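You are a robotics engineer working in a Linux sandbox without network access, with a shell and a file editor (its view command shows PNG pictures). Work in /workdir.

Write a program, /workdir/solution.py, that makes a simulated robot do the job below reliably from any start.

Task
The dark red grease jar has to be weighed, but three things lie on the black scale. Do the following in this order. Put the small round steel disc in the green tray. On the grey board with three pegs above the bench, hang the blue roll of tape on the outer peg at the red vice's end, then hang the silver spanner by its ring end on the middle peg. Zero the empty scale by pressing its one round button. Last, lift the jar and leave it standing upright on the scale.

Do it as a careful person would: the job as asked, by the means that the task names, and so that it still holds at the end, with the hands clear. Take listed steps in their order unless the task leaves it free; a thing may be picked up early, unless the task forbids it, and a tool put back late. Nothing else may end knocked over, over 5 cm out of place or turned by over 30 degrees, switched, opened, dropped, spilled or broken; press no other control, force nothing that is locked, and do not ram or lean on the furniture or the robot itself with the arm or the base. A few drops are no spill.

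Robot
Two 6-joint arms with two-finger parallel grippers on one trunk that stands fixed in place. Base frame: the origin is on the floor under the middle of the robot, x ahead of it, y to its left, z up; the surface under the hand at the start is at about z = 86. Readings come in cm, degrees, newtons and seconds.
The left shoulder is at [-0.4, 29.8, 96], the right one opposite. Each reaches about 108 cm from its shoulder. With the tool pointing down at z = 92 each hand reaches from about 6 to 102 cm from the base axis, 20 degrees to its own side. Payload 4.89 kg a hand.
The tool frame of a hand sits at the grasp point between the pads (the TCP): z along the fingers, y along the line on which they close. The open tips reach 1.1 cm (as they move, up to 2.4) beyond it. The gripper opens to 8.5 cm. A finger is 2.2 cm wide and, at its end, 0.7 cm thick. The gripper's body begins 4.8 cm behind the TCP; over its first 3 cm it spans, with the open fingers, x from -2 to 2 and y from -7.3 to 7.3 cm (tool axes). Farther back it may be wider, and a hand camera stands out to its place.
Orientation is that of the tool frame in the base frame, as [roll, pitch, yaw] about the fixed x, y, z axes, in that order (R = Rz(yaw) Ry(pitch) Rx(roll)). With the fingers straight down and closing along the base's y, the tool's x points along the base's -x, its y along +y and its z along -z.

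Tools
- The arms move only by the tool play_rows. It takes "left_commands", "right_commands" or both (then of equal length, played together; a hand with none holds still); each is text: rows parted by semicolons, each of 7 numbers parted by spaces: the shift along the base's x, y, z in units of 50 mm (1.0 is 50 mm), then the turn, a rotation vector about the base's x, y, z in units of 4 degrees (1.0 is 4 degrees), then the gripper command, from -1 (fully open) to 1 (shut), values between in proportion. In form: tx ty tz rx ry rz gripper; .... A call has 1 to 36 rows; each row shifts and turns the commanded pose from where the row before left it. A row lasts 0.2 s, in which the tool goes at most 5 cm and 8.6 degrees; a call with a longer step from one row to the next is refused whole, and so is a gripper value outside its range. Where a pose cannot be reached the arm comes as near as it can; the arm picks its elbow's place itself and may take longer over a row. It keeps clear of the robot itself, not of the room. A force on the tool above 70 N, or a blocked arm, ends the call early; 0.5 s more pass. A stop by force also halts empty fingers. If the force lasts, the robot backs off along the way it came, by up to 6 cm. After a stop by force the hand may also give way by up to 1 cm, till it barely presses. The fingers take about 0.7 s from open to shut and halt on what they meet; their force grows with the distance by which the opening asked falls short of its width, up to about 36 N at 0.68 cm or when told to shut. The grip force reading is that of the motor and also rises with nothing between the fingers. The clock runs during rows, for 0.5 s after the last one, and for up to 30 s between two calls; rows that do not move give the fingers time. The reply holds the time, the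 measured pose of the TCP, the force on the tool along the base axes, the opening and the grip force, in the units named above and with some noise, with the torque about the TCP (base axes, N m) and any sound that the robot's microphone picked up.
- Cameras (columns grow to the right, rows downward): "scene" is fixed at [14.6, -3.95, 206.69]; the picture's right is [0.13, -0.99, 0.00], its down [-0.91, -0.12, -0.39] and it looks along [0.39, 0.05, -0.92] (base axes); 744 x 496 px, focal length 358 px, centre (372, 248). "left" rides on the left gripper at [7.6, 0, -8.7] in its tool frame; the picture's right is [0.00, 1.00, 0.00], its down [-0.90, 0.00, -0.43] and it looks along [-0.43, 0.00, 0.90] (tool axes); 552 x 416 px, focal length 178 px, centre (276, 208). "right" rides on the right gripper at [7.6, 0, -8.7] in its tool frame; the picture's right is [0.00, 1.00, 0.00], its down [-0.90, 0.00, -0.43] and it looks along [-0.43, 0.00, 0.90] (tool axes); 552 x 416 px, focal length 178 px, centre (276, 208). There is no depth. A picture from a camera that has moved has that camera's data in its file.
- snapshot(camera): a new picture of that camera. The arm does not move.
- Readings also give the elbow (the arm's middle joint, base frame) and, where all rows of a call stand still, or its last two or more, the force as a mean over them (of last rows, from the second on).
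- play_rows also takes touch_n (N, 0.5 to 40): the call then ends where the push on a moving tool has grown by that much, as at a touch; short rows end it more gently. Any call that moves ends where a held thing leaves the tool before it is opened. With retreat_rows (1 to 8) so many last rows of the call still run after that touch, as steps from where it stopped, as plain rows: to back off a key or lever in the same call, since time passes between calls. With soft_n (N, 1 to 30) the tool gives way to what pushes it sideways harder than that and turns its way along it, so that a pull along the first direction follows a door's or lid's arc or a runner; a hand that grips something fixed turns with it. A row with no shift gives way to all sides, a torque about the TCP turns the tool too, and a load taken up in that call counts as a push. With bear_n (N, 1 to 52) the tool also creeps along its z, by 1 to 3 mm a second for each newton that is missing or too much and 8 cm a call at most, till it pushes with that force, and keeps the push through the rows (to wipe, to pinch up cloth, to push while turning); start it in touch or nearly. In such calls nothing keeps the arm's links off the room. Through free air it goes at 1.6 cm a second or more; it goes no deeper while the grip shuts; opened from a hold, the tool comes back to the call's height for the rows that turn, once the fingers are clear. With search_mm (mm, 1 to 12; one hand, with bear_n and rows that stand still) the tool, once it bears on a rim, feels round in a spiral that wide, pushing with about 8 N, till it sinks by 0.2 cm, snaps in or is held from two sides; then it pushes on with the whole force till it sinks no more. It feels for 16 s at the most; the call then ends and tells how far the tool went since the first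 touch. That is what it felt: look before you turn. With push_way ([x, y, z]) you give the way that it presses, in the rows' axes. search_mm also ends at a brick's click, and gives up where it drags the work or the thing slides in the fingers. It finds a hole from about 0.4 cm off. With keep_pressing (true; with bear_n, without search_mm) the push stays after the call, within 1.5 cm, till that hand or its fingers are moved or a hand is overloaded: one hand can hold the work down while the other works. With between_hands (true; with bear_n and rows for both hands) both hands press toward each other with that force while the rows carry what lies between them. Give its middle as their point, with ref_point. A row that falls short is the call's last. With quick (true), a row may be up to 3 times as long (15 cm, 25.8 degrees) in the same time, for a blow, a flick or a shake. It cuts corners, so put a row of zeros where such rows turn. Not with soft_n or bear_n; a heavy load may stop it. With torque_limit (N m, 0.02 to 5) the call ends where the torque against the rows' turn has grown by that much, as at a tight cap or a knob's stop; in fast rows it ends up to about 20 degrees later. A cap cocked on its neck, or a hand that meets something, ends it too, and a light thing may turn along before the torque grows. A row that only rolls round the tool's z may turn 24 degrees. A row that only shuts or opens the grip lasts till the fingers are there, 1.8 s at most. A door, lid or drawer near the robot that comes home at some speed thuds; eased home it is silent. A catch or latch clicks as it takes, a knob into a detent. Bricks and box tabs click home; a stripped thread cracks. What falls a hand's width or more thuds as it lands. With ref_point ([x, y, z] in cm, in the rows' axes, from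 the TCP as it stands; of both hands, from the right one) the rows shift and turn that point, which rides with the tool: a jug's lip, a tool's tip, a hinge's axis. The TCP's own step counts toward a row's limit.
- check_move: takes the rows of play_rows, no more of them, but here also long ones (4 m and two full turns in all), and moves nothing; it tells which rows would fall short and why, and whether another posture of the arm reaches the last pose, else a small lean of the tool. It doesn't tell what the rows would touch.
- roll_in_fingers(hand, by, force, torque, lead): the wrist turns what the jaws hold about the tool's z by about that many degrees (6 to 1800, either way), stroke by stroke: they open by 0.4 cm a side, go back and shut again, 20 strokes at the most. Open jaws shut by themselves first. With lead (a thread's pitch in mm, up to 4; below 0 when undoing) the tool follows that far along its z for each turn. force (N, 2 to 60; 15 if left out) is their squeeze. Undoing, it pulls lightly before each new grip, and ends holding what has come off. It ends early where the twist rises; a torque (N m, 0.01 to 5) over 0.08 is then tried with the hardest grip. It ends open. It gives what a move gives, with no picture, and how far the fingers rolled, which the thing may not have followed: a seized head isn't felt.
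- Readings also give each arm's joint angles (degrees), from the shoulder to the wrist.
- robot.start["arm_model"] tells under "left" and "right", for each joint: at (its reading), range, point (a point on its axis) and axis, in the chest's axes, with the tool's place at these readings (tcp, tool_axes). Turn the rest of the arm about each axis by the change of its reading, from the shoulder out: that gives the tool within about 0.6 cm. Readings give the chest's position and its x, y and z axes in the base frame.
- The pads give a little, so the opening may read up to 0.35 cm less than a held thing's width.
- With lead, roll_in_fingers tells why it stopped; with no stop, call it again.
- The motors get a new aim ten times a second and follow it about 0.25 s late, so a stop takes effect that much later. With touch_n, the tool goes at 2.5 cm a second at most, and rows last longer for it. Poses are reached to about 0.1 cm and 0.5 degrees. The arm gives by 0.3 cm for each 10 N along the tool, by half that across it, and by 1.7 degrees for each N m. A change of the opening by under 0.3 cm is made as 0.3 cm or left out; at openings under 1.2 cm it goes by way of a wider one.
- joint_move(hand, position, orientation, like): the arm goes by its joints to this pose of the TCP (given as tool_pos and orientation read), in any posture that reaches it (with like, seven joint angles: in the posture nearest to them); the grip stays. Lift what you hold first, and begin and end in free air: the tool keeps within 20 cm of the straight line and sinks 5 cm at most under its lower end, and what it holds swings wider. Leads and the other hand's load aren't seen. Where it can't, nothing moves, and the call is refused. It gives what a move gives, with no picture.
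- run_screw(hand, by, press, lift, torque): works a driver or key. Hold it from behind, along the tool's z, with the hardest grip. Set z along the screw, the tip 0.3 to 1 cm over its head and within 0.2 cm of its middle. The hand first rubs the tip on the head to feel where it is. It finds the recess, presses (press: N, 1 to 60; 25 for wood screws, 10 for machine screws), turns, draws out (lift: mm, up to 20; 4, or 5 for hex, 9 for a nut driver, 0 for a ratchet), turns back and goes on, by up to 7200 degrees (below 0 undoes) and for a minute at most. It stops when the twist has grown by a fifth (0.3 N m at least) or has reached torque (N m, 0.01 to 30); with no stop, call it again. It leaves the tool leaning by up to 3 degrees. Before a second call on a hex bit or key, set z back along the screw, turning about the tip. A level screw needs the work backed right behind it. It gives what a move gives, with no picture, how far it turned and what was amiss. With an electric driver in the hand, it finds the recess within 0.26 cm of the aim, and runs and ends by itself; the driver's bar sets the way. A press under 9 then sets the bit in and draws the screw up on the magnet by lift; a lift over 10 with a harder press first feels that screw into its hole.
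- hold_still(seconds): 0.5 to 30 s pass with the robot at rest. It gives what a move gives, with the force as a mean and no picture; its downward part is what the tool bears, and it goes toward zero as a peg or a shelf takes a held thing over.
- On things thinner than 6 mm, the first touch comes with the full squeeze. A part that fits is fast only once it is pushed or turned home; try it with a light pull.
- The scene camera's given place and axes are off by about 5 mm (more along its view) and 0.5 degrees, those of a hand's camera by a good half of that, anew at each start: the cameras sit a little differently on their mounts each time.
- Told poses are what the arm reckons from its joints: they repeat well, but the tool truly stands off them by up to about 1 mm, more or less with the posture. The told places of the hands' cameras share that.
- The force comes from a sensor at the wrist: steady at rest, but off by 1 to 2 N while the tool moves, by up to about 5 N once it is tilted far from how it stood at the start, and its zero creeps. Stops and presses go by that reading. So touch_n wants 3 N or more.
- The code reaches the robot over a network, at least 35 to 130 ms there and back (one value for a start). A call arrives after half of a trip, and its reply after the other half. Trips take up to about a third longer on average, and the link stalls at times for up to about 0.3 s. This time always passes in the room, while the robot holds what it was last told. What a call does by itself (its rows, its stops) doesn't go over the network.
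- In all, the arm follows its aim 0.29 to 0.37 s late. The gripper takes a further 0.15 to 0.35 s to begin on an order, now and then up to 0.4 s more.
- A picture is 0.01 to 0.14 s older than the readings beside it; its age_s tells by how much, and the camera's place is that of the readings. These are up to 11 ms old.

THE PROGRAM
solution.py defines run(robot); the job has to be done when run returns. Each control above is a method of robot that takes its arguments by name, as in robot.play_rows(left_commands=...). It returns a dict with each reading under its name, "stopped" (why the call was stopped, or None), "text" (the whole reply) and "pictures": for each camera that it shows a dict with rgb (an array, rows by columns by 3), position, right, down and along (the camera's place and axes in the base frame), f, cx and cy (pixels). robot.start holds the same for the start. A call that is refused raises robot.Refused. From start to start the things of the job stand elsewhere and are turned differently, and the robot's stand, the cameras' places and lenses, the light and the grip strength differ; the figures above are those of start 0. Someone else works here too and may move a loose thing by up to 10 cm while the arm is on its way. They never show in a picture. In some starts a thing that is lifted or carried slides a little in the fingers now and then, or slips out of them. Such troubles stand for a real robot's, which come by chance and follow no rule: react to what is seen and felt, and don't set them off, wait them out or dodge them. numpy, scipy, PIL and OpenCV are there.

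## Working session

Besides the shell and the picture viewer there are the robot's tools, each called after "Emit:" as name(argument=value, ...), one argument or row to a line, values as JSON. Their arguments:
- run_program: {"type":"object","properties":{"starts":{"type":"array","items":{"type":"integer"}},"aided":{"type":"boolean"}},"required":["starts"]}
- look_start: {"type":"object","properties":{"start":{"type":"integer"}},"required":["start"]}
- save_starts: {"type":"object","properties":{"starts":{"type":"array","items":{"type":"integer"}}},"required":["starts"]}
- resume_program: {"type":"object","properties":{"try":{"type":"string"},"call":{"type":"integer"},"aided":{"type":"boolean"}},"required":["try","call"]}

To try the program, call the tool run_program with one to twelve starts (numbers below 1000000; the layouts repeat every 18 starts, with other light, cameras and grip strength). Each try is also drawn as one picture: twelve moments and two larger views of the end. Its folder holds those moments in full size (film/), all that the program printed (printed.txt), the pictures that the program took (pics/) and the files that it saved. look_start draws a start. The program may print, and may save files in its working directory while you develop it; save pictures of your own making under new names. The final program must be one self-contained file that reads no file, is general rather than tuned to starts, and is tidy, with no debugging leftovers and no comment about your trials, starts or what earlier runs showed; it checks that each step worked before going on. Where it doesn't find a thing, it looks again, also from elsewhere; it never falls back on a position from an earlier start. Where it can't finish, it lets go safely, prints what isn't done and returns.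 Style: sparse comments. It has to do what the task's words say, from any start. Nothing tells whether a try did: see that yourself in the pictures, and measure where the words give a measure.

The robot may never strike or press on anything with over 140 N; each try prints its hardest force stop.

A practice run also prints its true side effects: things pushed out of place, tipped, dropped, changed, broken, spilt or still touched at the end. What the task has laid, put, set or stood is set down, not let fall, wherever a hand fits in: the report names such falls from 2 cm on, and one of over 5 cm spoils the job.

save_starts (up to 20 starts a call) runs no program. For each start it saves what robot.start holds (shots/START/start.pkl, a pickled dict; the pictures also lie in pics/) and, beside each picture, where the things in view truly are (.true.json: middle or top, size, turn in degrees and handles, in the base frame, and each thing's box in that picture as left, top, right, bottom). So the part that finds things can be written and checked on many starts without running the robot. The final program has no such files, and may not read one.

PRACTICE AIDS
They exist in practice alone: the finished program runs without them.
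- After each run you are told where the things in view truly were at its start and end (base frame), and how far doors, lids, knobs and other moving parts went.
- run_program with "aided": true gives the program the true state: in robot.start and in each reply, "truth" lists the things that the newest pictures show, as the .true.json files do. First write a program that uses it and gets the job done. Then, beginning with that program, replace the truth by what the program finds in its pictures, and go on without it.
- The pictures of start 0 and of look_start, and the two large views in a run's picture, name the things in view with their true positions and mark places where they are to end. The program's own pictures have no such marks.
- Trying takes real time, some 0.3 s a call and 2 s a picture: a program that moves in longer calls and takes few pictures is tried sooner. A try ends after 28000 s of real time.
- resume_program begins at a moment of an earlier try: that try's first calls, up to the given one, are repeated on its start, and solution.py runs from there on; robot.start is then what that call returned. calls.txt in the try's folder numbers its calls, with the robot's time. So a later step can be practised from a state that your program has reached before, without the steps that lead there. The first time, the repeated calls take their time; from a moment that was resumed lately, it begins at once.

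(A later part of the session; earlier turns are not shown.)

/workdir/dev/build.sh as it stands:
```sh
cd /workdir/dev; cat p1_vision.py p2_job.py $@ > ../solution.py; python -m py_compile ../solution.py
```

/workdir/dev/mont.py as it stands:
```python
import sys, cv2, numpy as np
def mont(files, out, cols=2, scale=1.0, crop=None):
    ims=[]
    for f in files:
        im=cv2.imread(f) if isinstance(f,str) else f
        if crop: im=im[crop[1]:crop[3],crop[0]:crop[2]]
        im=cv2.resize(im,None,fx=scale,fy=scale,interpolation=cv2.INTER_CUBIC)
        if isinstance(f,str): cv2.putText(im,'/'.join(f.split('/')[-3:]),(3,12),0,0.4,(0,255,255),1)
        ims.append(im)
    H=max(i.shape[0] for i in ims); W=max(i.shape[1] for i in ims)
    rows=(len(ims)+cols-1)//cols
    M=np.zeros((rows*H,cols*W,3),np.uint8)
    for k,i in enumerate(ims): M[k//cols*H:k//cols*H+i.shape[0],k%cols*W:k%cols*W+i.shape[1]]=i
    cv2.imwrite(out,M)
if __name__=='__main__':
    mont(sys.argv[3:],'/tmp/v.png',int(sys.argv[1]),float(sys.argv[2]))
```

Emit:
run_program(
  starts=[404,401,407],
  aided=true,
)

```text
start 404: the program ran to its end; ended at 77 s after 43 calls; force stops 0; side effects: none; picture: runs/048_start404/film.png
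truly, at the start (base frame, cm): steel setting disc middle [54.9, -14.1, 88.3], turned -12.0 degrees; green pass tray middle [92.5, -11.8, 87.5], turned -110.0 degrees; insulating tape middle [52.5, -4.3, 88.7], turned -16.0 degrees; right peg top [98.0, -12.0, 132.3], turned -90.0 degrees; spanner middle [64.1, -10.0, 88.2], turned -90.0 degrees; middle peg top [98.0, 4.0, 132.3], turned -90.0 degrees; parts scale tare button middle [49.2, -15.5, 87.9], slid to -0.0 (shut 0.0, open 0.2); grease jar middle [51.1, 15.2, 93.5], turned -14.0 degrees; parts scale pan top [59.6, -10.0, 87.8], turned -90.0 degrees
truly, at the end (base frame, cm): steel setting disc middle [54.9, -14.1, 88.3], turned -12.0 degrees; green pass tray middle [92.5, -11.8, 87.5], turned -110.0 degrees; insulating tape middle [52.5, -4.3, 88.7], turned -16.0 degrees; right peg top [98.0, -12.0, 132.3], turned -90.0 degrees; spanner middle [64.1, -10.0, 88.2], turned -90.0 degrees; middle peg top [98.0, 4.0, 132.3], turned -90.0 degrees; parts scale tare button middle [49.2, -15.5, 87.9], slid to -0.0 (shut 0.0, open 0.2); grease jar middle [51.1, 15.2, 93.5], turned -14.0 degrees; parts scale pan top [59.6, -10.0, 87.8], turned -90.0 degrees
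truly, parts that move: parts scale tare button slides from 0 (shut) to 2 (open) mm: -0 at the start, -0 to 0.4 on the way, -0 at the end; gauge plunger slides from 0 (shut) to 40 (open) mm: -0 at the start, -0 to -0 on the way, -0 at the end; hand valve lever turns from -20 (shut) to 20 (open) degrees: -20 at the start, -20 to -20 on the way, -20 at the end; throttle knob turns from -90 (shut) to 90 (open) degrees: 90 at the start, 90 to 90 on the way, 90 at the end; test cylinder rod slides from 0 (shut) to 60 (open) mm: 0 at the start, 0 to 0 on the way, 0 at the end; vice jaw slides from 0 (shut) to 80 (open) mm: -0 at the start, -0 to -0 on the way, -0 at the end; vice screw bar turns from 0 (shut) to 200 (open) degrees: -0 at the start, -0 to -0 on the way, -0 at the end
before: width 4.95
button Spot(score=np.float64(0.7948384009196037), place=np.complex128(49.26140382012498-15.666767148462732j), yaw=np.float64(0.044963842781594834), base=87.8)
force 3 True z 87.98 F 2.0 click True width 2.8999999999999995

start 401: the program ran to its end; ended at 67 s after 43 calls; force stops 0; side effects: none; picture: runs/048_start401/film.png
truly, at the start (base frame, cm): steel setting disc middle [30.7, -19.4, 88.3], turned -22.0 degrees; green pass tray middle [62.8, -17.0, 87.5], turned -108.0 degrees; insulating tape middle [29.3, -10.7, 88.7], turned 95.0 degrees; right peg top [98.0, -17.0, 132.3], turned -90.0 degrees; spanner middle [42.6, -13.5, 88.2], turned 75.0 degrees; middle peg top [98.0, -1.0, 132.3], turned -90.0 degrees; parts scale tare button middle [26.7, -20.5, 87.9], slid to -0.0 (shut 0.0, open 0.2); grease jar middle [52.5, 5.5, 93.5], turned -28.0 degrees; parts scale pan top [37.1, -15.0, 87.8], turned -90.0 degrees
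truly, at the end (base frame, cm): steel setting disc middle [30.7, -19.4, 88.3], turned -22.0 degrees; green pass tray middle [62.8, -17.0, 87.5], turned -108.0 degrees; insulating tape middle [29.3, -10.7, 88.7], turned 95.0 degrees; right peg top [98.0, -17.0, 132.3], turned -90.0 degrees; spanner middle [42.6, -13.5, 88.2], turned 75.0 degrees; middle peg top [98.0, -1.0, 132.3], turned -90.0 degrees; parts scale tare button middle [26.7, -20.5, 87.9], slid to -0.0 (shut 0.0, open 0.2); grease jar middle [52.5, 5.5, 93.5], turned -28.0 degrees; parts scale pan top [37.1, -15.0, 87.8], turned -90.0 degrees
truly, parts that move: parts scale tare button slides from 0 (shut) to 2 (open) mm: -0 at the start, -0 to 0.5 on the way, -0 at the end; gauge plunger slides from 0 (shut) to 40 (open) mm: -0 at the start, -0 to -0 on the way, -0 at the end; hand valve lever turns from -20 (shut) to 20 (open) degrees: -20 at the start, -20 to -20 on the way, -20 at the end; throttle knob turns from -90 (shut) to 90 (open) degrees: 90 at the start, 90 to 90 on the way, 90 at the end; test cylinder rod slides from 0 (shut) to 60 (open) mm: 0 at the start, 0 to 0 on the way, 0 at the end; vice jaw slides from 0 (shut) to 80 (open) mm: -0 at the start, -0 to -0 on the way, -0 at the end
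before: width 5.1000000000000005
button Spot(score=np.float64(0.7672889901310876), place=np.complex128(26.866157262228036-20.248081307787213j), yaw=np.float64(0.06009782465398098), base=87.8)
force 3 True z 88.00 F 2.3 click True width 4.0

start 407: the program ran to its end; ended at 70 s after 43 calls; force stops 0; side effects: none; picture: runs/048_start407/film.png
truly, at the start (base frame, cm): steel setting disc middle [45.4, -13.4, 88.3], turned -73.0 degrees; green pass tray middle [84.2, -8.7, 87.5], turned 12.0 degrees; insulating tape middle [46.4, -4.0, 88.7], turned -7.0 degrees; right peg top [93.0, -12.0, 132.3], turned -90.0 degrees; spanner middle [57.8, -10.0, 88.2], turned -90.0 degrees; middle peg top [93.0, 4.0, 132.3], turned -90.0 degrees; grease jar middle [37.1, 8.0, 93.5], turned 8.0 degrees; parts scale pan top [53.3, -10.0, 87.8], turned -90.0 degrees
truly, at the end (base frame, cm): steel setting disc middle [45.4, -13.4, 88.3], turned -73.0 degrees; green pass tray middle [84.2, -8.7, 87.5], turned 12.0 degrees; insulating tape middle [46.4, -4.0, 88.7], turned -7.0 degrees; right peg top [93.0, -12.0, 132.3], turned -90.0 degrees; spanner middle [57.8, -10.0, 88.2], turned -90.0 degrees; middle peg top [93.0, 4.0, 132.3], turned -90.0 degrees; grease jar middle [37.1, 8.0, 93.5], turned 8.0 degrees; parts scale pan top [53.3, -10.0, 87.8], turned -90.0 degrees
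truly, parts that move: gauge plunger slides from 0 (shut) to 40 (open) mm: -0 at the start, -0 to -0 on the way, -0 at the end; hand valve lever turns from -20 (shut) to 20 (open) degrees: -20 at the start, -20 to -20 on the way, -20 at the end; throttle knob turns from -90 (shut) to 90 (open) degrees: 90 at the start, 90 to 90 on the way, 90 at the end; test cylinder rod slides from 0 (shut) to 60 (open) mm: 0 at the start, 0 to 0 on the way, 0 at the end; vice jaw slides from 0 (shut) to 80 (open) mm: -0 at the start, -0 to -0 on the way, -0 at the end; vice screw bar turns from 0 (shut) to 200 (open) degrees: -0 at the start, -0 to -0 on the way, -0 at the end; parts scale tare button slides from 0 (shut) to 2 (open) mm: -0 at the start, -0 to 0.4 on the way, -0 at the end
before: width 4.9
button Spot(score=np.float64(0.7801341797770266), place=np.complex128(43.123705265201494-15.113010095261156j), yaw=np.float64(-0.27920091276569836), base=87.8)
force 3 True z 87.98 F 2.0 click True width 2.8000000000000007
```

```bash
cd /workdir; sh dev/build.sh; cmp solution.py dev/final_v6.py && echo "final restored"; python3 - <<'E'
import sys, glob; sys.path.insert(0,'dev')
from mont import mont
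fs=[]
for s in (404,401,407):
    fs+=sorted(glob.glob(f'runs/048_start{s}/pics/*_right.png'))[-2:]
mont([fs[i] for i in (0,2,4,1,3,5)],'/tmp/a.png',3,1.0,None)
E
```

```text
final restored
```

View /tmp/a.png

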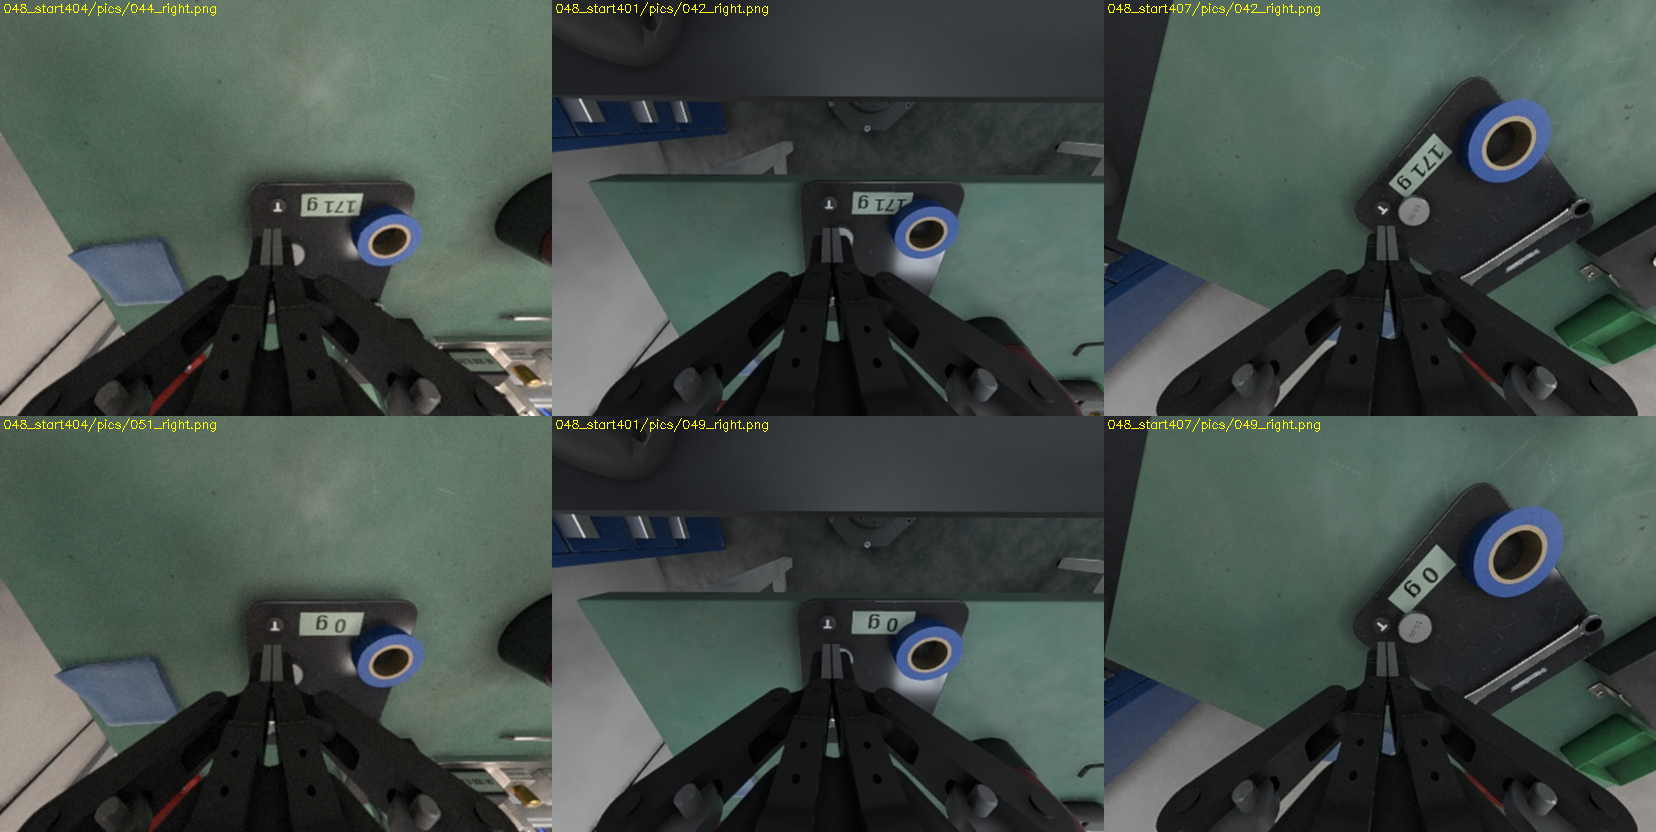

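```bash
cd /workdir; cmp solution.py dev/final_v6.py && cmp solution.py runs/047_start400/solution.py && echo "final file in place"; grep -c "^def run" solution.py; grep -n "open(\|truth\|imwrite\|pickle\|_LOG" solution.py; grep -n "print(" solution.py; sed -n 1,30p solution.py
```

```text
final file in place
1
993:                print(f'Trying again: {setback}.')
1049:            print(f'At the peg {slip}.')
1197:        print(f'Giving up: {error}. Not done: {"; ".join(name for name, _ in steps)}.')
1203:        print('Done.')
"""Clears the scale, zeroes it and stands the grease jar on it. Lengths are in cm, angles in degrees."""
import contextlib
import copy
import functools
import itertools
from collections import namedtuple

import cv2
import numpy as np
from scipy import fft, ndimage, optimize
from scipy.spatial.transform import Rotation

BENCH = 86.0
UP = np.array([0.0, 0.0, 1.0])

# Log of red/green and blue/green relative to the bench mat, and the spread allowed in each.
TINTS = {'mat': (0, 0, 0.11, 0.09), 'grey': (0.2, 0.13, 0.1, 0.1), 'blue': (-0.06, 0.57, 0.2, 0.16),
         'tan': (0.3, -0.03, 0.18, 0.17), 'maroon': (0.68, 0.19, 0.3, 0.11), 'green': (-0.33, -0.25, 0.2, 0.16),
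         'red': (1.2, 0.05, 0.3, 0.15), 'board': (0.13, 0.16, 0.09, 0.08)}


# ---------------------------------------------------------------- shapes (points in a plane are complex numbers)

Term = namedtuple('Term', 'feature height points weights')
Spot = namedtuple('Spot', 'score place yaw base')


def turn(degrees):
    return np.exp(1j * np.radians(degrees))
```

Emit:
run_program(
  starts=[412,413,414,415,416,417,418,419,420,421,422,423],
)

```text
start 412: the program ran to its end; ended at 298 s after 181 calls; force stops 0; side effects: none; picture: runs/049_start412/film.png
truly, at the start (base frame, cm): steel setting disc middle [33.1, -16.5, 88.3], turned 127.0 degrees; green pass tray middle [75.2, -21.9, 87.5], turned 30.0 degrees; insulating tape middle [35.0, -6.1, 88.7], turned 156.0 degrees; right peg top [93.0, -17.0, 132.3], turned -90.0 degrees; spanner middle [44.3, -11.7, 88.2], turned -90.0 degrees; middle peg top [93.0, -1.0, 132.3], turned -90.0 degrees; parts scale tare button middle [29.4, -17.2, 87.9], slid to -0.0 (shut 0.0, open 0.2); grease jar middle [34.0, 16.8, 93.5], turned -91.0 degrees; parts scale pan top [39.8, -11.7, 87.8], turned -90.0 degrees
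truly, at the end (base frame, cm): steel setting disc middle [75.6, -21.9, 86.9], turned 108.0 degrees; green pass tray middle [75.2, -21.9, 87.5], turned 30.0 degrees; insulating tape middle [92.3, -17.0, 130.6], turned -88.0 degrees; right peg top [93.0, -17.0, 132.3], turned -90.0 degrees; spanner middle [91.6, -0.9, 124.1], turned 151.0 degrees; middle peg top [93.0, -1.0, 132.3], turned -90.0 degrees; parts scale tare button middle [29.4, -17.2, 87.9], slid to -0.0 (shut 0.0, open 0.2); grease jar middle [39.9, -11.7, 95.3], turned -90.0 degrees; parts scale pan top [39.8, -11.7, 87.8], turned -90.0 degrees
truly, parts that move: parts scale tare button slides from 0 (shut) to 2 (open) mm: -0 at the start, -0 to 1.5 on the way, -0 at the end; gauge plunger slides from 0 (shut) to 40 (open) mm: -0 at the start, -0 to -0 on the way, -0 at the end; hand valve lever turns from -20 (shut) to 20 (open) degrees: -20 at the start, -20 to -20 on the way, -20 at the end; throttle knob turns from -90 (shut) to 90 (open) degrees: 90 at the start, 90 to 90 on the way, 90 at the end; test cylinder rod slides from 0 (shut) to 60 (open) mm: 0 at the start, 0 to 0 on the way, 0 at the end; vice jaw slides from 0 (shut) to 80 (open) mm: -0 at the start, -0 to -0 on the way, -0 at the end; vice screw bar turns from 0 (shut) to 200 (open) degrees: -0 at the start, -0 to -0 on the way, -0 at the end
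Done.

start 413: the program ran to its end; ended at 317 s after 201 calls; force stops 0; side effects: none; picture: runs/049_start413/film.png
truly, at the start (base frame, cm): steel setting disc middle [36.4, -14.0, 88.3], turned -90.0 degrees; green pass tray middle [76.6, -14.8, 87.5], turned 10.0 degrees; insulating tape middle [36.3, -7.3, 88.7], turned -174.0 degrees; right peg top [98.0, -12.0, 132.3], turned -90.0 degrees; spanner middle [46.9, -10.9, 88.2], turned -83.0 degrees; middle peg top [98.0, 4.0, 132.3], turned -90.0 degrees; parts scale tare button middle [29.5, -15.5, 87.9], slid to -0.0 (shut 0.0, open 0.2); grease jar middle [43.7, 15.0, 93.5], turned 75.0 degrees; parts scale pan top [39.9, -10.0, 87.8], turned -90.0 degrees
truly, at the end (base frame, cm): steel setting disc middle [76.8, -14.9, 86.9], turned -57.0 degrees; green pass tray middle [76.6, -14.8, 87.5], turned 10.0 degrees; insulating tape middle [97.5, -12.1, 130.6], turned 76.0 degrees; right peg top [98.0, -12.0, 132.3], turned -90.0 degrees; spanner middle [96.0, 4.0, 124.1], turned 158.0 degrees; middle peg top [98.0, 4.0, 132.3], turned -90.0 degrees; parts scale tare button middle [29.5, -15.5, 87.9], slid to -0.0 (shut 0.0, open 0.2); grease jar middle [40.1, -9.9, 95.3], turned 76.0 degrees; parts scale pan top [39.9, -10.0, 87.8], turned -90.0 degrees
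truly, parts that move: parts scale tare button slides from 0 (shut) to 2 (open) mm: -0 at the start, -0 to 1.1 on the way, -0 at the end; gauge plunger slides from 0 (shut) to 40 (open) mm: -0 at the start, -0 to -0 on the way, -0 at the end; hand valve lever turns from -20 (shut) to 20 (open) degrees: -20 at the start, -20 to -20 on the way, -20 at the end; throttle knob turns from -90 (shut) to 90 (open) degrees: 90 at the start, 90 to 90 on the way, 90 at the end; test cylinder rod slides from 0 (shut) to 60 (open) mm: 0 at the start, 0 to 0 on the way, 0 at the end; red air valve lever turns from 90 (shut) to 0 (open) degrees: 0 at the start, 0 to 0 on the way, 0 at the end; vice jaw slides from 0 (shut) to 80 (open) mm: -0 at the start, -0 to -0 on the way, -0 at the end; vice screw bar turns from 0 (shut) to 200 (open) degrees: -0 at the start, -0 to -0 on the way, -0 at the end
Trying again: the spanner slipped out of the fingers.
Done.

start 414: the program ran to its end; ended at 311 s after 179 calls; force stops 0; side effects: none; picture: runs/049_start414/film.png
truly, at the start (base frame, cm): steel setting disc middle [30.3, -12.7, 88.3], turned -120.0 degrees; green pass tray middle [72.7, -18.7, 87.5], turned -151.0 degrees; insulating tape middle [29.1, -4.2, 88.7], turned 166.0 degrees; right peg top [93.0, -12.0, 132.3], turned -90.0 degrees; spanner middle [40.4, -9.2, 88.2], turned -108.0 degrees; middle peg top [93.0, 4.0, 132.3], turned -90.0 degrees; parts scale tare button middle [26.1, -15.5, 87.9], slid to -0.0 (shut 0.0, open 0.2); grease jar middle [24.5, 13.9, 93.5], turned -13.0 degrees; parts scale pan top [36.5, -10.0, 87.8], turned -90.0 degrees
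truly, at the end (base frame, cm): steel setting disc middle [72.6, -18.9, 86.9], turned 173.0 degrees; green pass tray middle [72.7, -18.7, 87.5], turned -151.0 degrees; insulating tape middle [92.4, -12.1, 130.6], turned -88.0 degrees; right peg top [93.0, -12.0, 132.3], turned -90.0 degrees; spanner middle [91.8, 3.8, 124.1], turned -131.0 degrees; middle peg top [93.0, 4.0, 132.3], turned -90.0 degrees; parts scale tare button middle [26.1, -15.5, 87.9], slid to -0.0 (shut 0.0, open 0.2); grease jar middle [36.6, -10.4, 95.3], turned -13.0 degrees; parts scale pan top [36.5, -10.0, 87.8], turned -90.0 degrees
truly, parts that move: parts scale tare button slides from 0 (shut) to 2 (open) mm: -0 at the start, -0 to 1.2 on the way, -0 at the end; gauge plunger slides from 0 (shut) to 40 (open) mm: -0 at the start, -0 to -0 on the way, -0 at the end; hand valve lever turns from -20 (shut) to 20 (open) degrees: -20 at the start, -20 to -20 on the way, -20 at the end; throttle knob turns from -90 (shut) to 90 (open) degrees: 90 at the start, 90 to 90 on the way, 90 at the end; test cylinder rod slides from 0 (shut) to 60 (open) mm: 0 at the start, 0 to 0 on the way, 0 at the end; red air valve lever turns from 90 (shut) to 0 (open) degrees: 0 at the start, 0 to 0 on the way, 0 at the end; vice jaw slides from 0 (shut) to 80 (open) mm: -0 at the start, -0 to -0 on the way, -0 at the end; vice screw bar turns from 0 (shut) to 200 (open) degrees: -0 at the start, -0 to -0 on the way, -0 at the end
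Done.

start 415: the program ran to its end; ended at 303 s after 178 calls; force stops 0; side effects: none; picture: runs/049_start415/film.png
truly, at the start (base frame, cm): steel setting disc middle [39.5, -7.2, 88.3], turned 180.0 degrees; green pass tray middle [64.6, -18.9, 87.5], turned 165.0 degrees; insulating tape middle [41.3, -0.5, 88.7], turned -90.0 degrees; right peg top [98.0, -12.0, 132.3], turned -90.0 degrees; spanner middle [51.3, -3.0, 88.2], turned -79.0 degrees; middle peg top [98.0, 4.0, 132.3], turned -90.0 degrees; parts scale tare button middle [34.4, -10.0, 87.9], slid to -0.0 (shut 0.0, open 0.2); grease jar middle [44.5, 17.6, 93.5], turned 152.0 degrees; parts scale pan top [44.8, -4.5, 87.8], turned -90.0 degrees
truly, at the end (base frame, cm): steel setting disc middle [64.7, -18.6, 86.9], turned 60.0 degrees; green pass tray middle [64.6, -18.9, 87.5], turned 165.0 degrees; insulating tape middle [97.7, -12.1, 130.6], turned 89.0 degrees; right peg top [98.0, -12.0, 132.3], turned -90.0 degrees; spanner middle [96.1, 4.1, 124.1], turned 154.0 degrees; middle peg top [98.0, 4.0, 132.3], turned -90.0 degrees; parts scale tare button middle [34.4, -10.0, 87.9], slid to -0.0 (shut 0.0, open 0.2); grease jar middle [44.9, -4.6, 95.3], turned 153.0 degrees; parts scale pan top [44.8, -4.5, 87.8], turned -90.0 degrees
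truly, parts that move: parts scale tare button slides from 0 (shut) to 2 (open) mm: -0 at the start, -0 to 1.6 on the way, -0 at the end; gauge plunger slides from 0 (shut) to 40 (open) mm: -0 at the start, -0 to -0 on the way, -0 at the end; hand valve lever turns from -20 (shut) to 20 (open) degrees: -20 at the start, -20 to -20 on the way, -20 at the end; throttle knob turns from -90 (shut) to 90 (open) degrees: 90 at the start, 90 to 90 on the way, 90 at the end; test cylinder rod slides from 0 (shut) to 60 (open) mm: 0 at the start, 0 to 0 on the way, 0 at the end; vice jaw slides from 0 (shut) to 80 (open) mm: -0 at the start, -0 to -0 on the way, -0 at the end; vice screw bar turns from 0 (shut) to 200 (open) degrees: -0 at the start, -0 to -0 on the way, -0 at the end
Done.

start 416: the program ran to its end; ended at 286 s after 178 calls; force stops 0; side effects: none; picture: runs/049_start416/film.png
truly, at the start (base frame, cm): steel setting disc middle [27.1, -12.9, 88.3], turned 27.0 degrees; green pass tray middle [61.1, -10.7, 87.5], turned 78.0 degrees; insulating tape middle [27.2, -5.3, 88.7], turned -27.0 degrees; right peg top [93.0, -12.0, 132.3], turned -90.0 degrees; spanner middle [36.8, -10.0, 88.2], turned -90.0 degrees; middle peg top [93.0, 4.0, 132.3], turned -90.0 degrees; parts scale tare button middle [21.9, -15.5, 87.9], slid to -0.0 (shut 0.0, open 0.2); grease jar middle [48.6, 11.1, 93.5], turned 132.0 degrees; parts scale pan top [32.3, -10.0, 87.8], turned -90.0 degrees
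truly, at the end (base frame, cm): steel setting disc middle [61.1, -10.9, 86.9], turned 106.0 degrees; green pass tray middle [61.1, -10.7, 87.5], turned 78.0 degrees; insulating tape middle [92.2, -12.0, 130.6], turned 92.0 degrees; right peg top [93.0, -12.0, 132.3], turned -90.0 degrees; spanner middle [91.4, 4.0, 124.1], turned 162.0 degrees; middle peg top [93.0, 4.0, 132.3], turned -90.0 degrees; parts scale tare button middle [21.9, -15.5, 87.9], slid to -0.0 (shut 0.0, open 0.2); grease jar middle [32.4, -10.0, 95.3], turned 135.0 degrees; parts scale pan top [32.3, -10.0, 87.8], turned -90.0 degrees
truly, parts that move: parts scale tare button slides from 0 (shut) to 2 (open) mm: -0 at the start, -0 to 1.7 on the way, -0 at the end; gauge plunger slides from 0 (shut) to 40 (open) mm: -0 at the start, -0 to -0 on the way, -0 at the end; hand valve lever turns from -20 (shut) to 20 (open) degrees: -20 at the start, -20 to -20 on the way, -20 at the end; throttle knob turns from -90 (shut) to 90 (open) degrees: 90 at the start, 90 to 90 on the way, 90 at the end; test cylinder rod slides from 0 (shut) to 60 (open) mm: 0 at the start, 0 to 0 on the way, 0 at the end; red air valve lever turns from 90 (shut) to 0 (open) degrees: 0 at the start, 0 to 0 on the way, 0 at the end; vice jaw slides from 0 (shut) to 80 (open) mm: -0 at the start, -0 to -0 on the way, -0 at the end; vice screw bar turns from 0 (shut) to 200 (open) degrees: -0 at the start, -0 to -0 on the way, -0 at the end
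Done.

start 417: the program ran to its end; ended at 297 s after 179 calls; force stops 0; side effects: none; picture: runs/049_start417/film.png
truly, at the start (base frame, cm): steel setting disc middle [38.0, -9.7, 88.3], turned 10.0 degrees; green pass tray middle [73.1, -18.9, 87.5], turned 77.0 degrees; insulating tape middle [32.4, -0.9, 88.7], turned 85.0 degrees; right peg top [93.0, -12.0, 132.3], turned -90.0 degrees; spanner middle [44.3, -4.5, 88.2], turned -90.0 degrees; middle peg top [93.0, 4.0, 132.3], turned -90.0 degrees; parts scale tare button middle [29.4, -10.0, 87.9], slid to -0.0 (shut 0.0, open 0.2); grease jar middle [35.6, 17.8, 93.5], turned 76.0 degrees; parts scale pan top [39.8, -4.5, 87.8], turned -90.0 degrees
truly, at the end (base frame, cm): steel setting disc middle [72.8, -18.9, 86.9], turned -40.0 degrees; green pass tray middle [73.1, -18.9, 87.5], turned 77.0 degrees; insulating tape middle [92.6, -12.0, 130.6], turned -91.0 degrees; right peg top [93.0, -12.0, 132.3], turned -90.0 degrees; spanner middle [91.7, 4.0, 124.1], turned 164.0 degrees; middle peg top [93.0, 4.0, 132.3], turned -90.0 degrees; parts scale tare button middle [29.4, -10.0, 87.9], slid to -0.0 (shut 0.0, open 0.2); grease jar middle [39.9, -4.6, 95.3], turned 76.0 degrees; parts scale pan top [39.8, -4.5, 87.8], turned -90.0 degrees
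truly, parts that move: parts scale tare button slides from 0 (shut) to 2 (open) mm: -0 at the start, -0 to 1.6 on the way, -0 at the end; gauge plunger slides from 0 (shut) to 40 (open) mm: -0 at the start, -0 to -0 on the way, -0 at the end; hand valve lever turns from -20 (shut) to 20 (open) degrees: -20 at the start, -20 to -20 on the way, -20 at the end; throttle knob turns from -90 (shut) to 90 (open) degrees: 90 at the start, 90 to 90 on the way, 90 at the end; test cylinder rod slides from 0 (shut) to 60 (open) mm: 0 at the start, 0 to 0 on the way, 0 at the end; vice jaw slides from 0 (shut) to 80 (open) mm: -0 at the start, -0 to -0 on the way, -0 at the end; vice screw bar turns from 0 (shut) to 200 (open) degrees: -0 at the start, -0 to -0 on the way, -0 at the end
Done.

start 418: the program ran to its end; ended at 324 s after 206 calls; force stops 0; side effects: none; picture: runs/049_start418/film.png
truly, at the start (base frame, cm): steel setting disc middle [38.5, -13.5, 88.3], turned -2.0 degrees; green pass tray middle [83.3, -20.1, 87.5], turned -103.0 degrees; insulating tape middle [38.2, -4.3, 88.7], turned -8.0 degrees; right peg top [93.0, -12.0, 132.3], turned -90.0 degrees; spanner middle [48.0, -10.0, 88.2], turned -90.0 degrees; middle peg top [93.0, 4.0, 132.3], turned -90.0 degrees; parts scale tare button middle [33.1, -15.5, 87.9], slid to -0.0 (shut 0.0, open 0.2); grease jar middle [37.9, 7.5, 93.5], turned 0.0 degrees; parts scale pan top [43.5, -10.0, 87.8], turned -90.0 degrees
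truly, at the end (base frame, cm): steel setting disc middle [82.5, -20.4, 86.9], turned 17.0 degrees; green pass tray middle [83.3, -20.1, 87.5], turned -103.0 degrees; insulating tape middle [92.6, -12.0, 130.6], turned 92.0 degrees; right peg top [93.0, -12.0, 132.3], turned -90.0 degrees; spanner middle [91.7, 4.0, 124.1], turned -176.0 degrees; middle peg top [93.0, 4.0, 132.3], turned -90.0 degrees; parts scale tare button middle [33.1, -15.5, 87.9], slid to -0.0 (shut 0.0, open 0.2); grease jar middle [43.6, -10.1, 95.3], turned 0.0 degrees; parts scale pan top [43.5, -10.0, 87.8], turned -90.0 degrees
truly, parts that move: parts scale tare button slides from 0 (shut) to 2 (open) mm: -0 at the start, -0 to 1 on the way, -0 at the end; gauge plunger slides from 0 (shut) to 40 (open) mm: -0 at the start, -0 to -0 on the way, -0 at the end; hand valve lever turns from -20 (shut) to 20 (open) degrees: -20 at the start, -20 to -20 on the way, -20 at the end; throttle knob turns from -90 (shut) to 90 (open) degrees: 90 at the start, 90 to 90 on the way, 90 at the end; test cylinder rod slides from 0 (shut) to 60 (open) mm: 0 at the start, 0 to 0 on the way, 0 at the end; vice jaw slides from 0 (shut) to 80 (open) mm: -0 at the start, -0 to -0 on the way, -0 at the end; vice screw bar turns from 0 (shut) to 200 (open) degrees: -0 at the start, -0 to -0 on the way, -0 at the end
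Trying again: the tape does not lie as expected.
Trying again: the jar slipped out of the fingers.
Done.

start 419: the program ran to its end; ended at 294 s after 195 calls; force stops 0; side effects: none; picture: runs/049_start419/film.png
truly, at the start (base frame, cm): steel setting disc middle [30.7, -19.4, 88.3], turned -22.0 degrees; green pass tray middle [62.8, -17.0, 87.5], turned -108.0 degrees; insulating tape middle [29.3, -10.7, 88.7], turned 95.0 degrees; right peg top [98.0, -17.0, 132.3], turned -90.0 degrees; spanner middle [42.6, -13.5, 88.2], turned 75.0 degrees; middle peg top [98.0, -1.0, 132.3], turned -90.0 degrees; parts scale tare button middle [26.7, -20.5, 87.9], slid to -0.0 (shut 0.0, open 0.2); grease jar middle [52.5, 5.5, 93.5], turned -28.0 degrees; parts scale pan top [37.1, -15.0, 87.8], turned -90.0 degrees
truly, at the end (base frame, cm): steel setting disc middle [62.8, -16.9, 86.9], turned 17.0 degrees; green pass tray middle [62.8, -17.0, 87.5], turned -108.0 degrees; insulating tape middle [97.6, -17.1, 130.6], turned -90.0 degrees; right peg top [98.0, -17.0, 132.3], turned -90.0 degrees; spanner middle [96.5, -1.0, 124.1], turned 156.0 degrees; middle peg top [98.0, -1.0, 132.3], turned -90.0 degrees; parts scale tare button middle [26.7, -20.5, 87.9], slid to -0.0 (shut 0.0, open 0.2); grease jar middle [37.2, -14.9, 95.3], turned -27.0 degrees; parts scale pan top [37.1, -15.0, 87.8], turned -90.0 degrees
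truly, parts that move: parts scale tare button slides from 0 (shut) to 2 (open) mm: -0 at the start, -0 to 1.4 on the way, -0 at the end; gauge plunger slides from 0 (shut) to 40 (open) mm: -0 at the start, -0 to -0 on the way, -0 at the end; hand valve lever turns from -20 (shut) to 20 (open) degrees: -20 at the start, -20 to -20 on the way, -20 at the end; throttle knob turns from -90 (shut) to 90 (open) degrees: 90 at the start, 90 to 90 on the way, 90 at the end; test cylinder rod slides from 0 (shut) to 60 (open) mm: 0 at the start, 0 to 0 on the way, 0 at the end; vice jaw slides from 0 (shut) to 80 (open) mm: -0 at the start, -0 to -0 on the way, -0 at the end; vice screw bar turns from 0 (shut) to 200 (open) degrees: -0 at the start, -0 to -0 on the way, -0 at the end
Trying again: the jar slipped out of the fingers.
Done.

start 420: the program ran to its end; ended at 284 s after 180 calls; force stops 0; side effects: none; picture: runs/049_start420/film.png
truly, at the start (base frame, cm): steel setting disc middle [32.6, -16.1, 88.3], turned 34.0 degrees; green pass tray middle [63.6, -13.5, 87.5], turned -8.0 degrees; insulating tape middle [30.9, -8.6, 88.7], turned -19.0 degrees; right peg top [93.0, -12.0, 132.3], turned -90.0 degrees; spanner middle [38.9, -10.0, 88.2], turned -90.0 degrees; middle peg top [93.0, 4.0, 132.3], turned -90.0 degrees; parts scale tare button middle [24.0, -15.5, 87.9], slid to -0.0 (shut 0.0, open 0.2); grease jar middle [53.6, 7.7, 93.5], turned 0.0 degrees; parts scale pan top [34.4, -10.0, 87.8], turned -90.0 degrees
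truly, at the end (base frame, cm): steel setting disc middle [64.2, -13.5, 86.9], turned 23.0 degrees; green pass tray middle [63.6, -13.5, 87.5], turned -8.0 degrees; insulating tape middle [92.3, -12.1, 130.6], turned 91.0 degrees; right peg top [93.0, -12.0, 132.3], turned -90.0 degrees; spanner middle [91.6, 4.0, 124.1], turned 163.0 degrees; middle peg top [93.0, 4.0, 132.3], turned -90.0 degrees; parts scale tare button middle [24.0, -15.5, 87.9], slid to -0.0 (shut 0.0, open 0.2); grease jar middle [34.5, -9.7, 95.3], turned 0.0 degrees; parts scale pan top [34.4, -10.0, 87.8], turned -90.0 degrees
truly, parts that move: parts scale tare button slides from 0 (shut) to 2 (open) mm: -0 at the start, -0 to 1.2 on the way, -0 at the end; gauge plunger slides from 0 (shut) to 40 (open) mm: -0 at the start, -0 to -0 on the way, -0 at the end; hand valve lever turns from -20 (shut) to 20 (open) degrees: -20 at the start, -20 to -20 on the way, -20 at the end; throttle knob turns from -90 (shut) to 90 (open) degrees: 90 at the start, 90 to 90 on the way, 90 at the end; test cylinder rod slides from 0 (shut) to 60 (open) mm: 0 at the start, 0 to 0 on the way, 0 at the end; vice jaw slides from 0 (shut) to 80 (open) mm: -0 at the start, -0 to -0 on the way, -0 at the end; vice screw bar turns from 0 (shut) to 200 (open) degrees: -0 at the start, -0 to -0 on the way, -0 at the end
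Done.

start 421: the program ran to its end; ended at 351 s after 216 calls; force stops 0; side effects: none; picture: runs/049_start421/film.png
truly, at the start (base frame, cm): steel setting disc middle [31.4, -17.8, 88.3], turned -159.0 degrees; green pass tray middle [57.4, -17.4, 87.5], turned 133.0 degrees; insulating tape middle [30.6, -11.0, 88.7], turned -90.0 degrees; right peg top [93.0, -17.0, 132.3], turned -90.0 degrees; spanner middle [39.1, -16.5, 88.2], turned 103.0 degrees; middle peg top [93.0, -1.0, 132.3], turned -90.0 degrees; parts scale tare button middle [23.7, -20.5, 87.9], slid to -0.0 (shut 0.0, open 0.2); grease jar middle [37.0, 1.0, 93.5], turned 83.0 degrees; parts scale pan top [34.1, -15.0, 87.8], turned -90.0 degrees
truly, at the end (base frame, cm): steel setting disc middle [57.4, -16.9, 86.9], turned -21.0 degrees; green pass tray middle [57.4, -17.4, 87.5], turned 133.0 degrees; insulating tape middle [92.4, -16.9, 130.6], turned 91.0 degrees; right peg top [93.0, -17.0, 132.3], turned -90.0 degrees; spanner middle [91.6, -1.0, 124.1], turned 172.0 degrees; middle peg top [93.0, -1.0, 132.3], turned -90.0 degrees; parts scale tare button middle [23.7, -20.5, 87.9], slid to -0.0 (shut 0.0, open 0.2); grease jar middle [34.1, -14.8, 95.3], turned 82.0 degrees; parts scale pan top [34.1, -15.0, 87.8], turned -90.0 degrees
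truly, parts that move: parts scale tare button slides from 0 (shut) to 2 (open) mm: -0 at the start, -0 to 1.6 on the way, -0 at the end; gauge plunger slides from 0 (shut) to 40 (open) mm: -0 at the start, -0 to -0 on the way, -0 at the end; hand valve lever turns from -20 (shut) to 20 (open) degrees: -20 at the start, -20 to -20 on the way, -20 at the end; throttle knob turns from -90 (shut) to 90 (open) degrees: 90 at the start, 90 to 90 on the way, 90 at the end; test cylinder rod slides from 0 (shut) to 60 (open) mm: 0 at the start, 0 to 0 on the way, 0 at the end; vice jaw slides from 0 (shut) to 80 (open) mm: -0 at the start, -0 to -0 on the way, -0 at the end; vice screw bar turns from 0 (shut) to 200 (open) degrees: -0 at the start, -0 to -0 on the way, -0 at the end
Trying again: the spanner slipped out of the fingers.
Done.

start 422: the program ran to its end; ended at 328 s after 201 calls; force stops 0; side effects: none; picture: runs/049_start422/film.png
truly, at the start (base frame, cm): steel setting disc middle [54.9, -14.1, 88.3], turned -12.0 degrees; green pass tray middle [92.5, -11.8, 87.5], turned -110.0 degrees; insulating tape middle [52.5, -4.3, 88.7], turned -16.0 degrees; right peg top [98.0, -12.0, 132.3], turned -90.0 degrees; spanner middle [64.1, -10.0, 88.2], turned -90.0 degrees; middle peg top [98.0, 4.0, 132.3], turned -90.0 degrees; parts scale tare button middle [49.2, -15.5, 87.9], slid to -0.0 (shut 0.0, open 0.2); grease jar middle [51.1, 15.2, 93.5], turned -14.0 degrees; parts scale pan top [59.6, -10.0, 87.8], turned -90.0 degrees
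truly, at the end (base frame, cm): steel setting disc middle [92.2, -12.0, 86.9], turned -15.0 degrees; green pass tray middle [92.5, -11.8, 87.5], turned -110.0 degrees; insulating tape middle [97.8, -12.0, 130.6], turned 92.0 degrees; right peg top [98.0, -12.0, 132.3], turned -90.0 degrees; spanner middle [96.2, 3.8, 124.1], turned -128.0 degrees; middle peg top [98.0, 4.0, 132.3], turned -90.0 degrees; parts scale tare button middle [49.2, -15.5, 87.9], slid to -0.0 (shut 0.0, open 0.2); grease jar middle [59.6, -9.8, 95.3], turned -14.0 degrees; parts scale pan top [59.6, -10.0, 87.8], turned -90.0 degrees
truly, parts that move: parts scale tare button slides from 0 (shut) to 2 (open) mm: -0 at the start, -0 to 1.7 on the way, -0 at the end; gauge plunger slides from 0 (shut) to 40 (open) mm: -0 at the start, -0 to -0 on the way, -0 at the end; hand valve lever turns from -20 (shut) to 20 (open) degrees: -20 at the start, -20 to -20 on the way, -20 at the end; throttle knob turns from -90 (shut) to 90 (open) degrees: 90 at the start, 90 to 90 on the way, 90 at the end; test cylinder rod slides from 0 (shut) to 60 (open) mm: 0 at the start, 0 to 0 on the way, 0 at the end; vice jaw slides from 0 (shut) to 80 (open) mm: -0 at the start, -0 to -0 on the way, -0 at the end; vice screw bar turns from 0 (shut) to 200 (open) degrees: -0 at the start, -0 to -0 on the way, -0 at the end
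Trying again: the disc does not lie as expected.
Done.

start 423: the program ran to its end; ended at 371 s after 228 calls; force stops 0; side effects: none; picture: runs/049_start423/film.png
truly, at the start (base frame, cm): steel setting disc middle [42.1, -19.3, 88.3], turned 91.0 degrees; green pass tray middle [73.9, -20.2, 87.5], turned -125.0 degrees; insulating tape middle [37.6, -10.1, 88.7], turned -23.0 degrees; right peg top [98.0, -12.0, 132.3], turned -90.0 degrees; spanner middle [49.3, -13.7, 88.2], turned -90.0 degrees; middle peg top [98.0, 4.0, 132.3], turned -90.0 degrees; parts scale tare button middle [34.4, -19.2, 87.9], slid to -0.0 (shut 0.0, open 0.2); grease jar middle [34.5, 3.4, 93.5], turned -153.0 degrees; parts scale pan top [44.8, -13.7, 87.8], turned -90.0 degrees
truly, at the end (base frame, cm): steel setting disc middle [73.9, -20.4, 86.9], turned 91.0 degrees; green pass tray middle [73.9, -20.2, 87.5], turned -125.0 degrees; insulating tape middle [97.5, -12.0, 130.6], turned 93.0 degrees; right peg top [98.0, -12.0, 132.3], turned -90.0 degrees; spanner middle [96.2, 4.0, 124.1], turned -176.0 degrees; middle peg top [98.0, 4.0, 132.3], turned -90.0 degrees; parts scale tare button middle [34.4, -19.2, 87.9], slid to -0.0 (shut 0.0, open 0.2); grease jar middle [44.9, -13.8, 95.3], turned -153.0 degrees; parts scale pan top [44.8, -13.7, 87.8], turned -90.0 degrees
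truly, parts that move: parts scale tare button slides from 0 (shut) to 2 (open) mm: -0 at the start, -0 to 1 on the way, -0 at the end; gauge plunger slides from 0 (shut) to 40 (open) mm: -0 at the start, -0 to -0 on the way, -0 at the end; hand valve lever turns from -20 (shut) to 20 (open) degrees: -20 at the start, -20 to -20 on the way, -20 at the end; throttle knob turns from -90 (shut) to 90 (open) degrees: 90 at the start, 90 to 90 on the way, 90 at the end; test cylinder rod slides from 0 (shut) to 60 (open) mm: 0 at the start, 0 to 0 on the way, 0 at the end; red air valve lever turns from 90 (shut) to 0 (open) degrees: 0 at the start, 0 to 0 on the way, 0 at the end; vice jaw slides from 0 (shut) to 80 (open) mm: -0 at the start, -0 to -0 on the way, -0 at the end; vice screw bar turns from 0 (shut) to 200 (open) degrees: -0 at the start, -0 to -0 on the way, -0 at the end
Trying again: the spanner does not lie as expected.
Trying again: the spanner slipped out of the fingers.
Done.
```

```bash
cd /workdir; cmp solution.py runs/049_start423/solution.py && cmp solution.py runs/047_start400/solution.py && echo "final file = tried file"; echo "done:" $(grep -l '^Done' runs/04[79]_start*/printed.txt | wc -l); echo "slips:"; grep -c 'slipped' runs/04[79]_start*/printed.txt | grep -v ':0'; echo "other retries:"; grep -h 'Trying again' runs/04[79]_start*/printed.txt | grep -v slipped | sort | uniq -c; python3 - <<'E'
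import sys, glob, cv2; sys.path.insert(0,'dev')
from mont import mont
ims=[]
for s in range(412,424):
    im=cv2.imread(sorted(glob.glob(f'runs/049_start{s}/film/*.png'))[-1])
    im=cv2.resize(im,(744,496))[60:496,150:620].copy()
    cv2.putText(im,str(s),(5,22),0,0.8,(0,255,255),2); ims.append(im)
mont(ims,'/tmp/a.png',4,0.9,None)
E
```

```text
final file = tried file
done: 24
slips:
runs/047_start402/printed.txt:3
runs/049_start413/printed.txt:1
runs/049_start418/printed.txt:1
runs/049_start419/printed.txt:1
runs/049_start421/printed.txt:1
runs/049_start423/printed.txt:1
other retries:
      3 Trying again: the disc does not lie as expected.
      1 Trying again: the jar does not lie as expected.
      2 Trying again: the spanner does not lie as expected.
      1 Trying again: the tape does not lie as expected.
```

View /tmp/a.png

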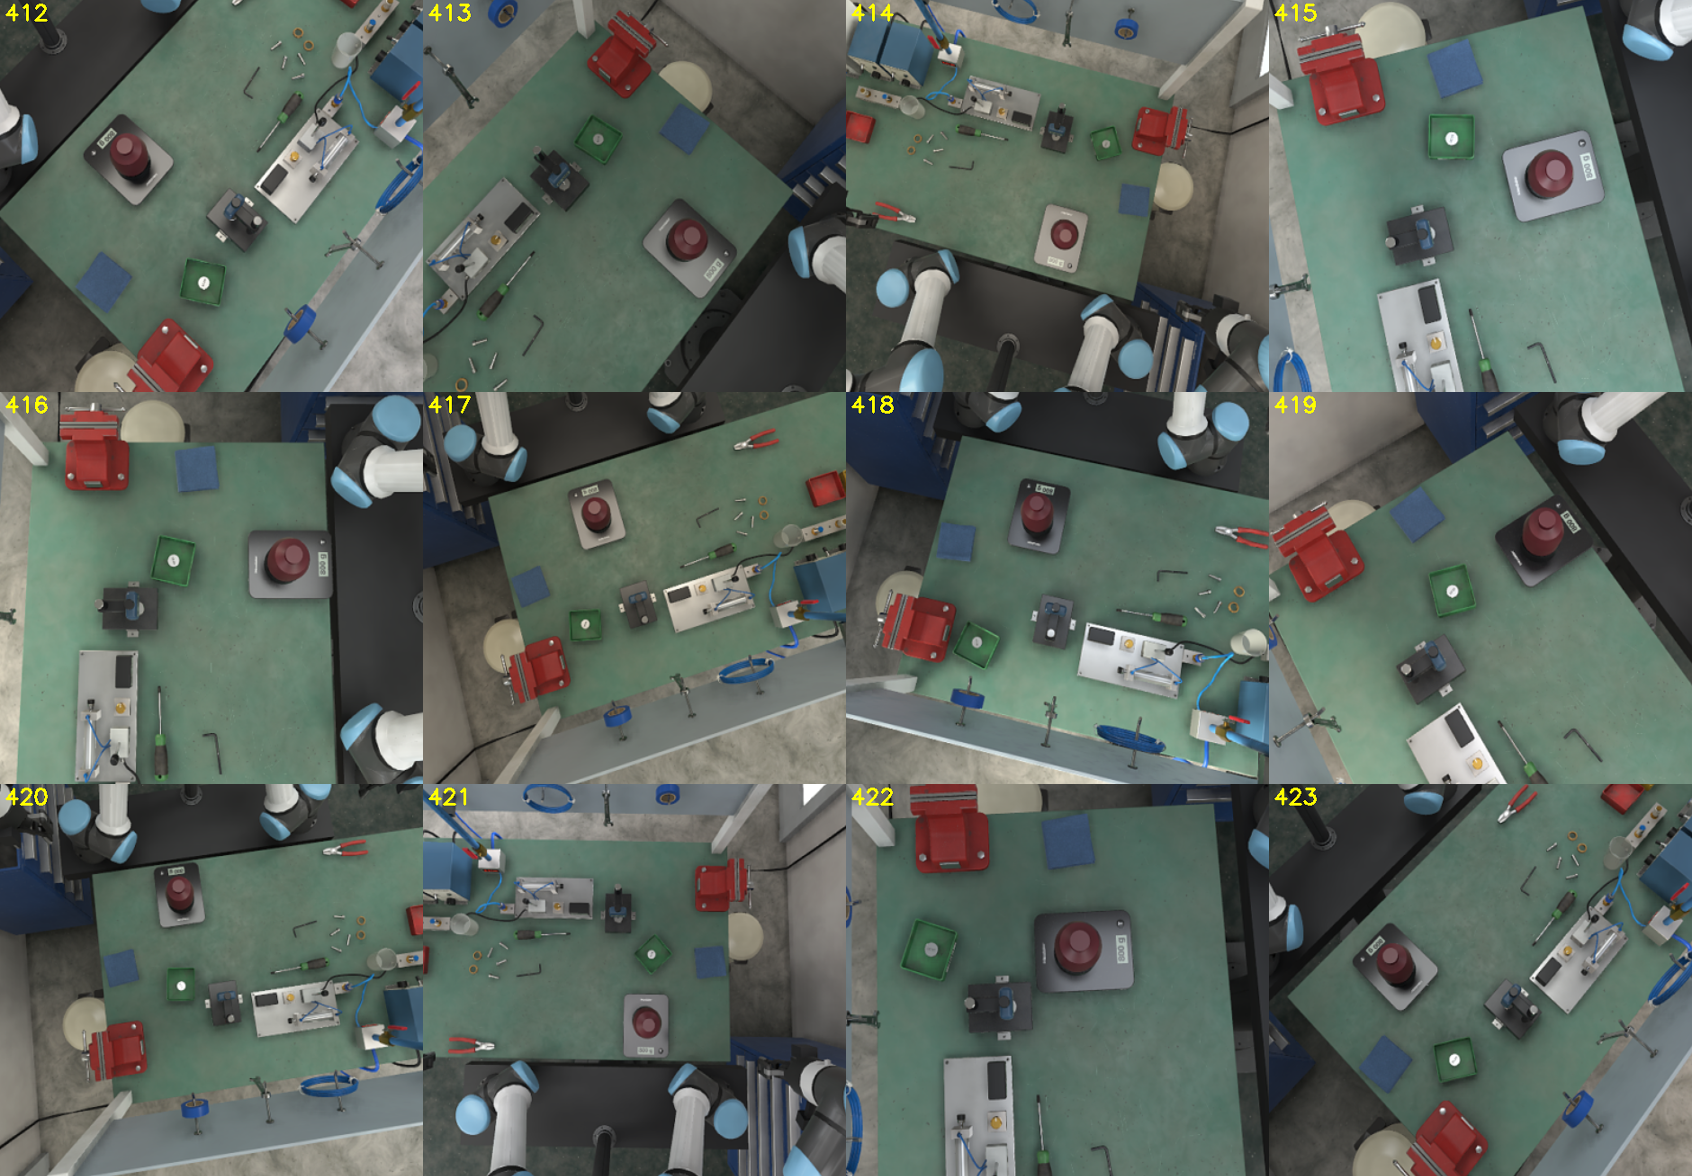

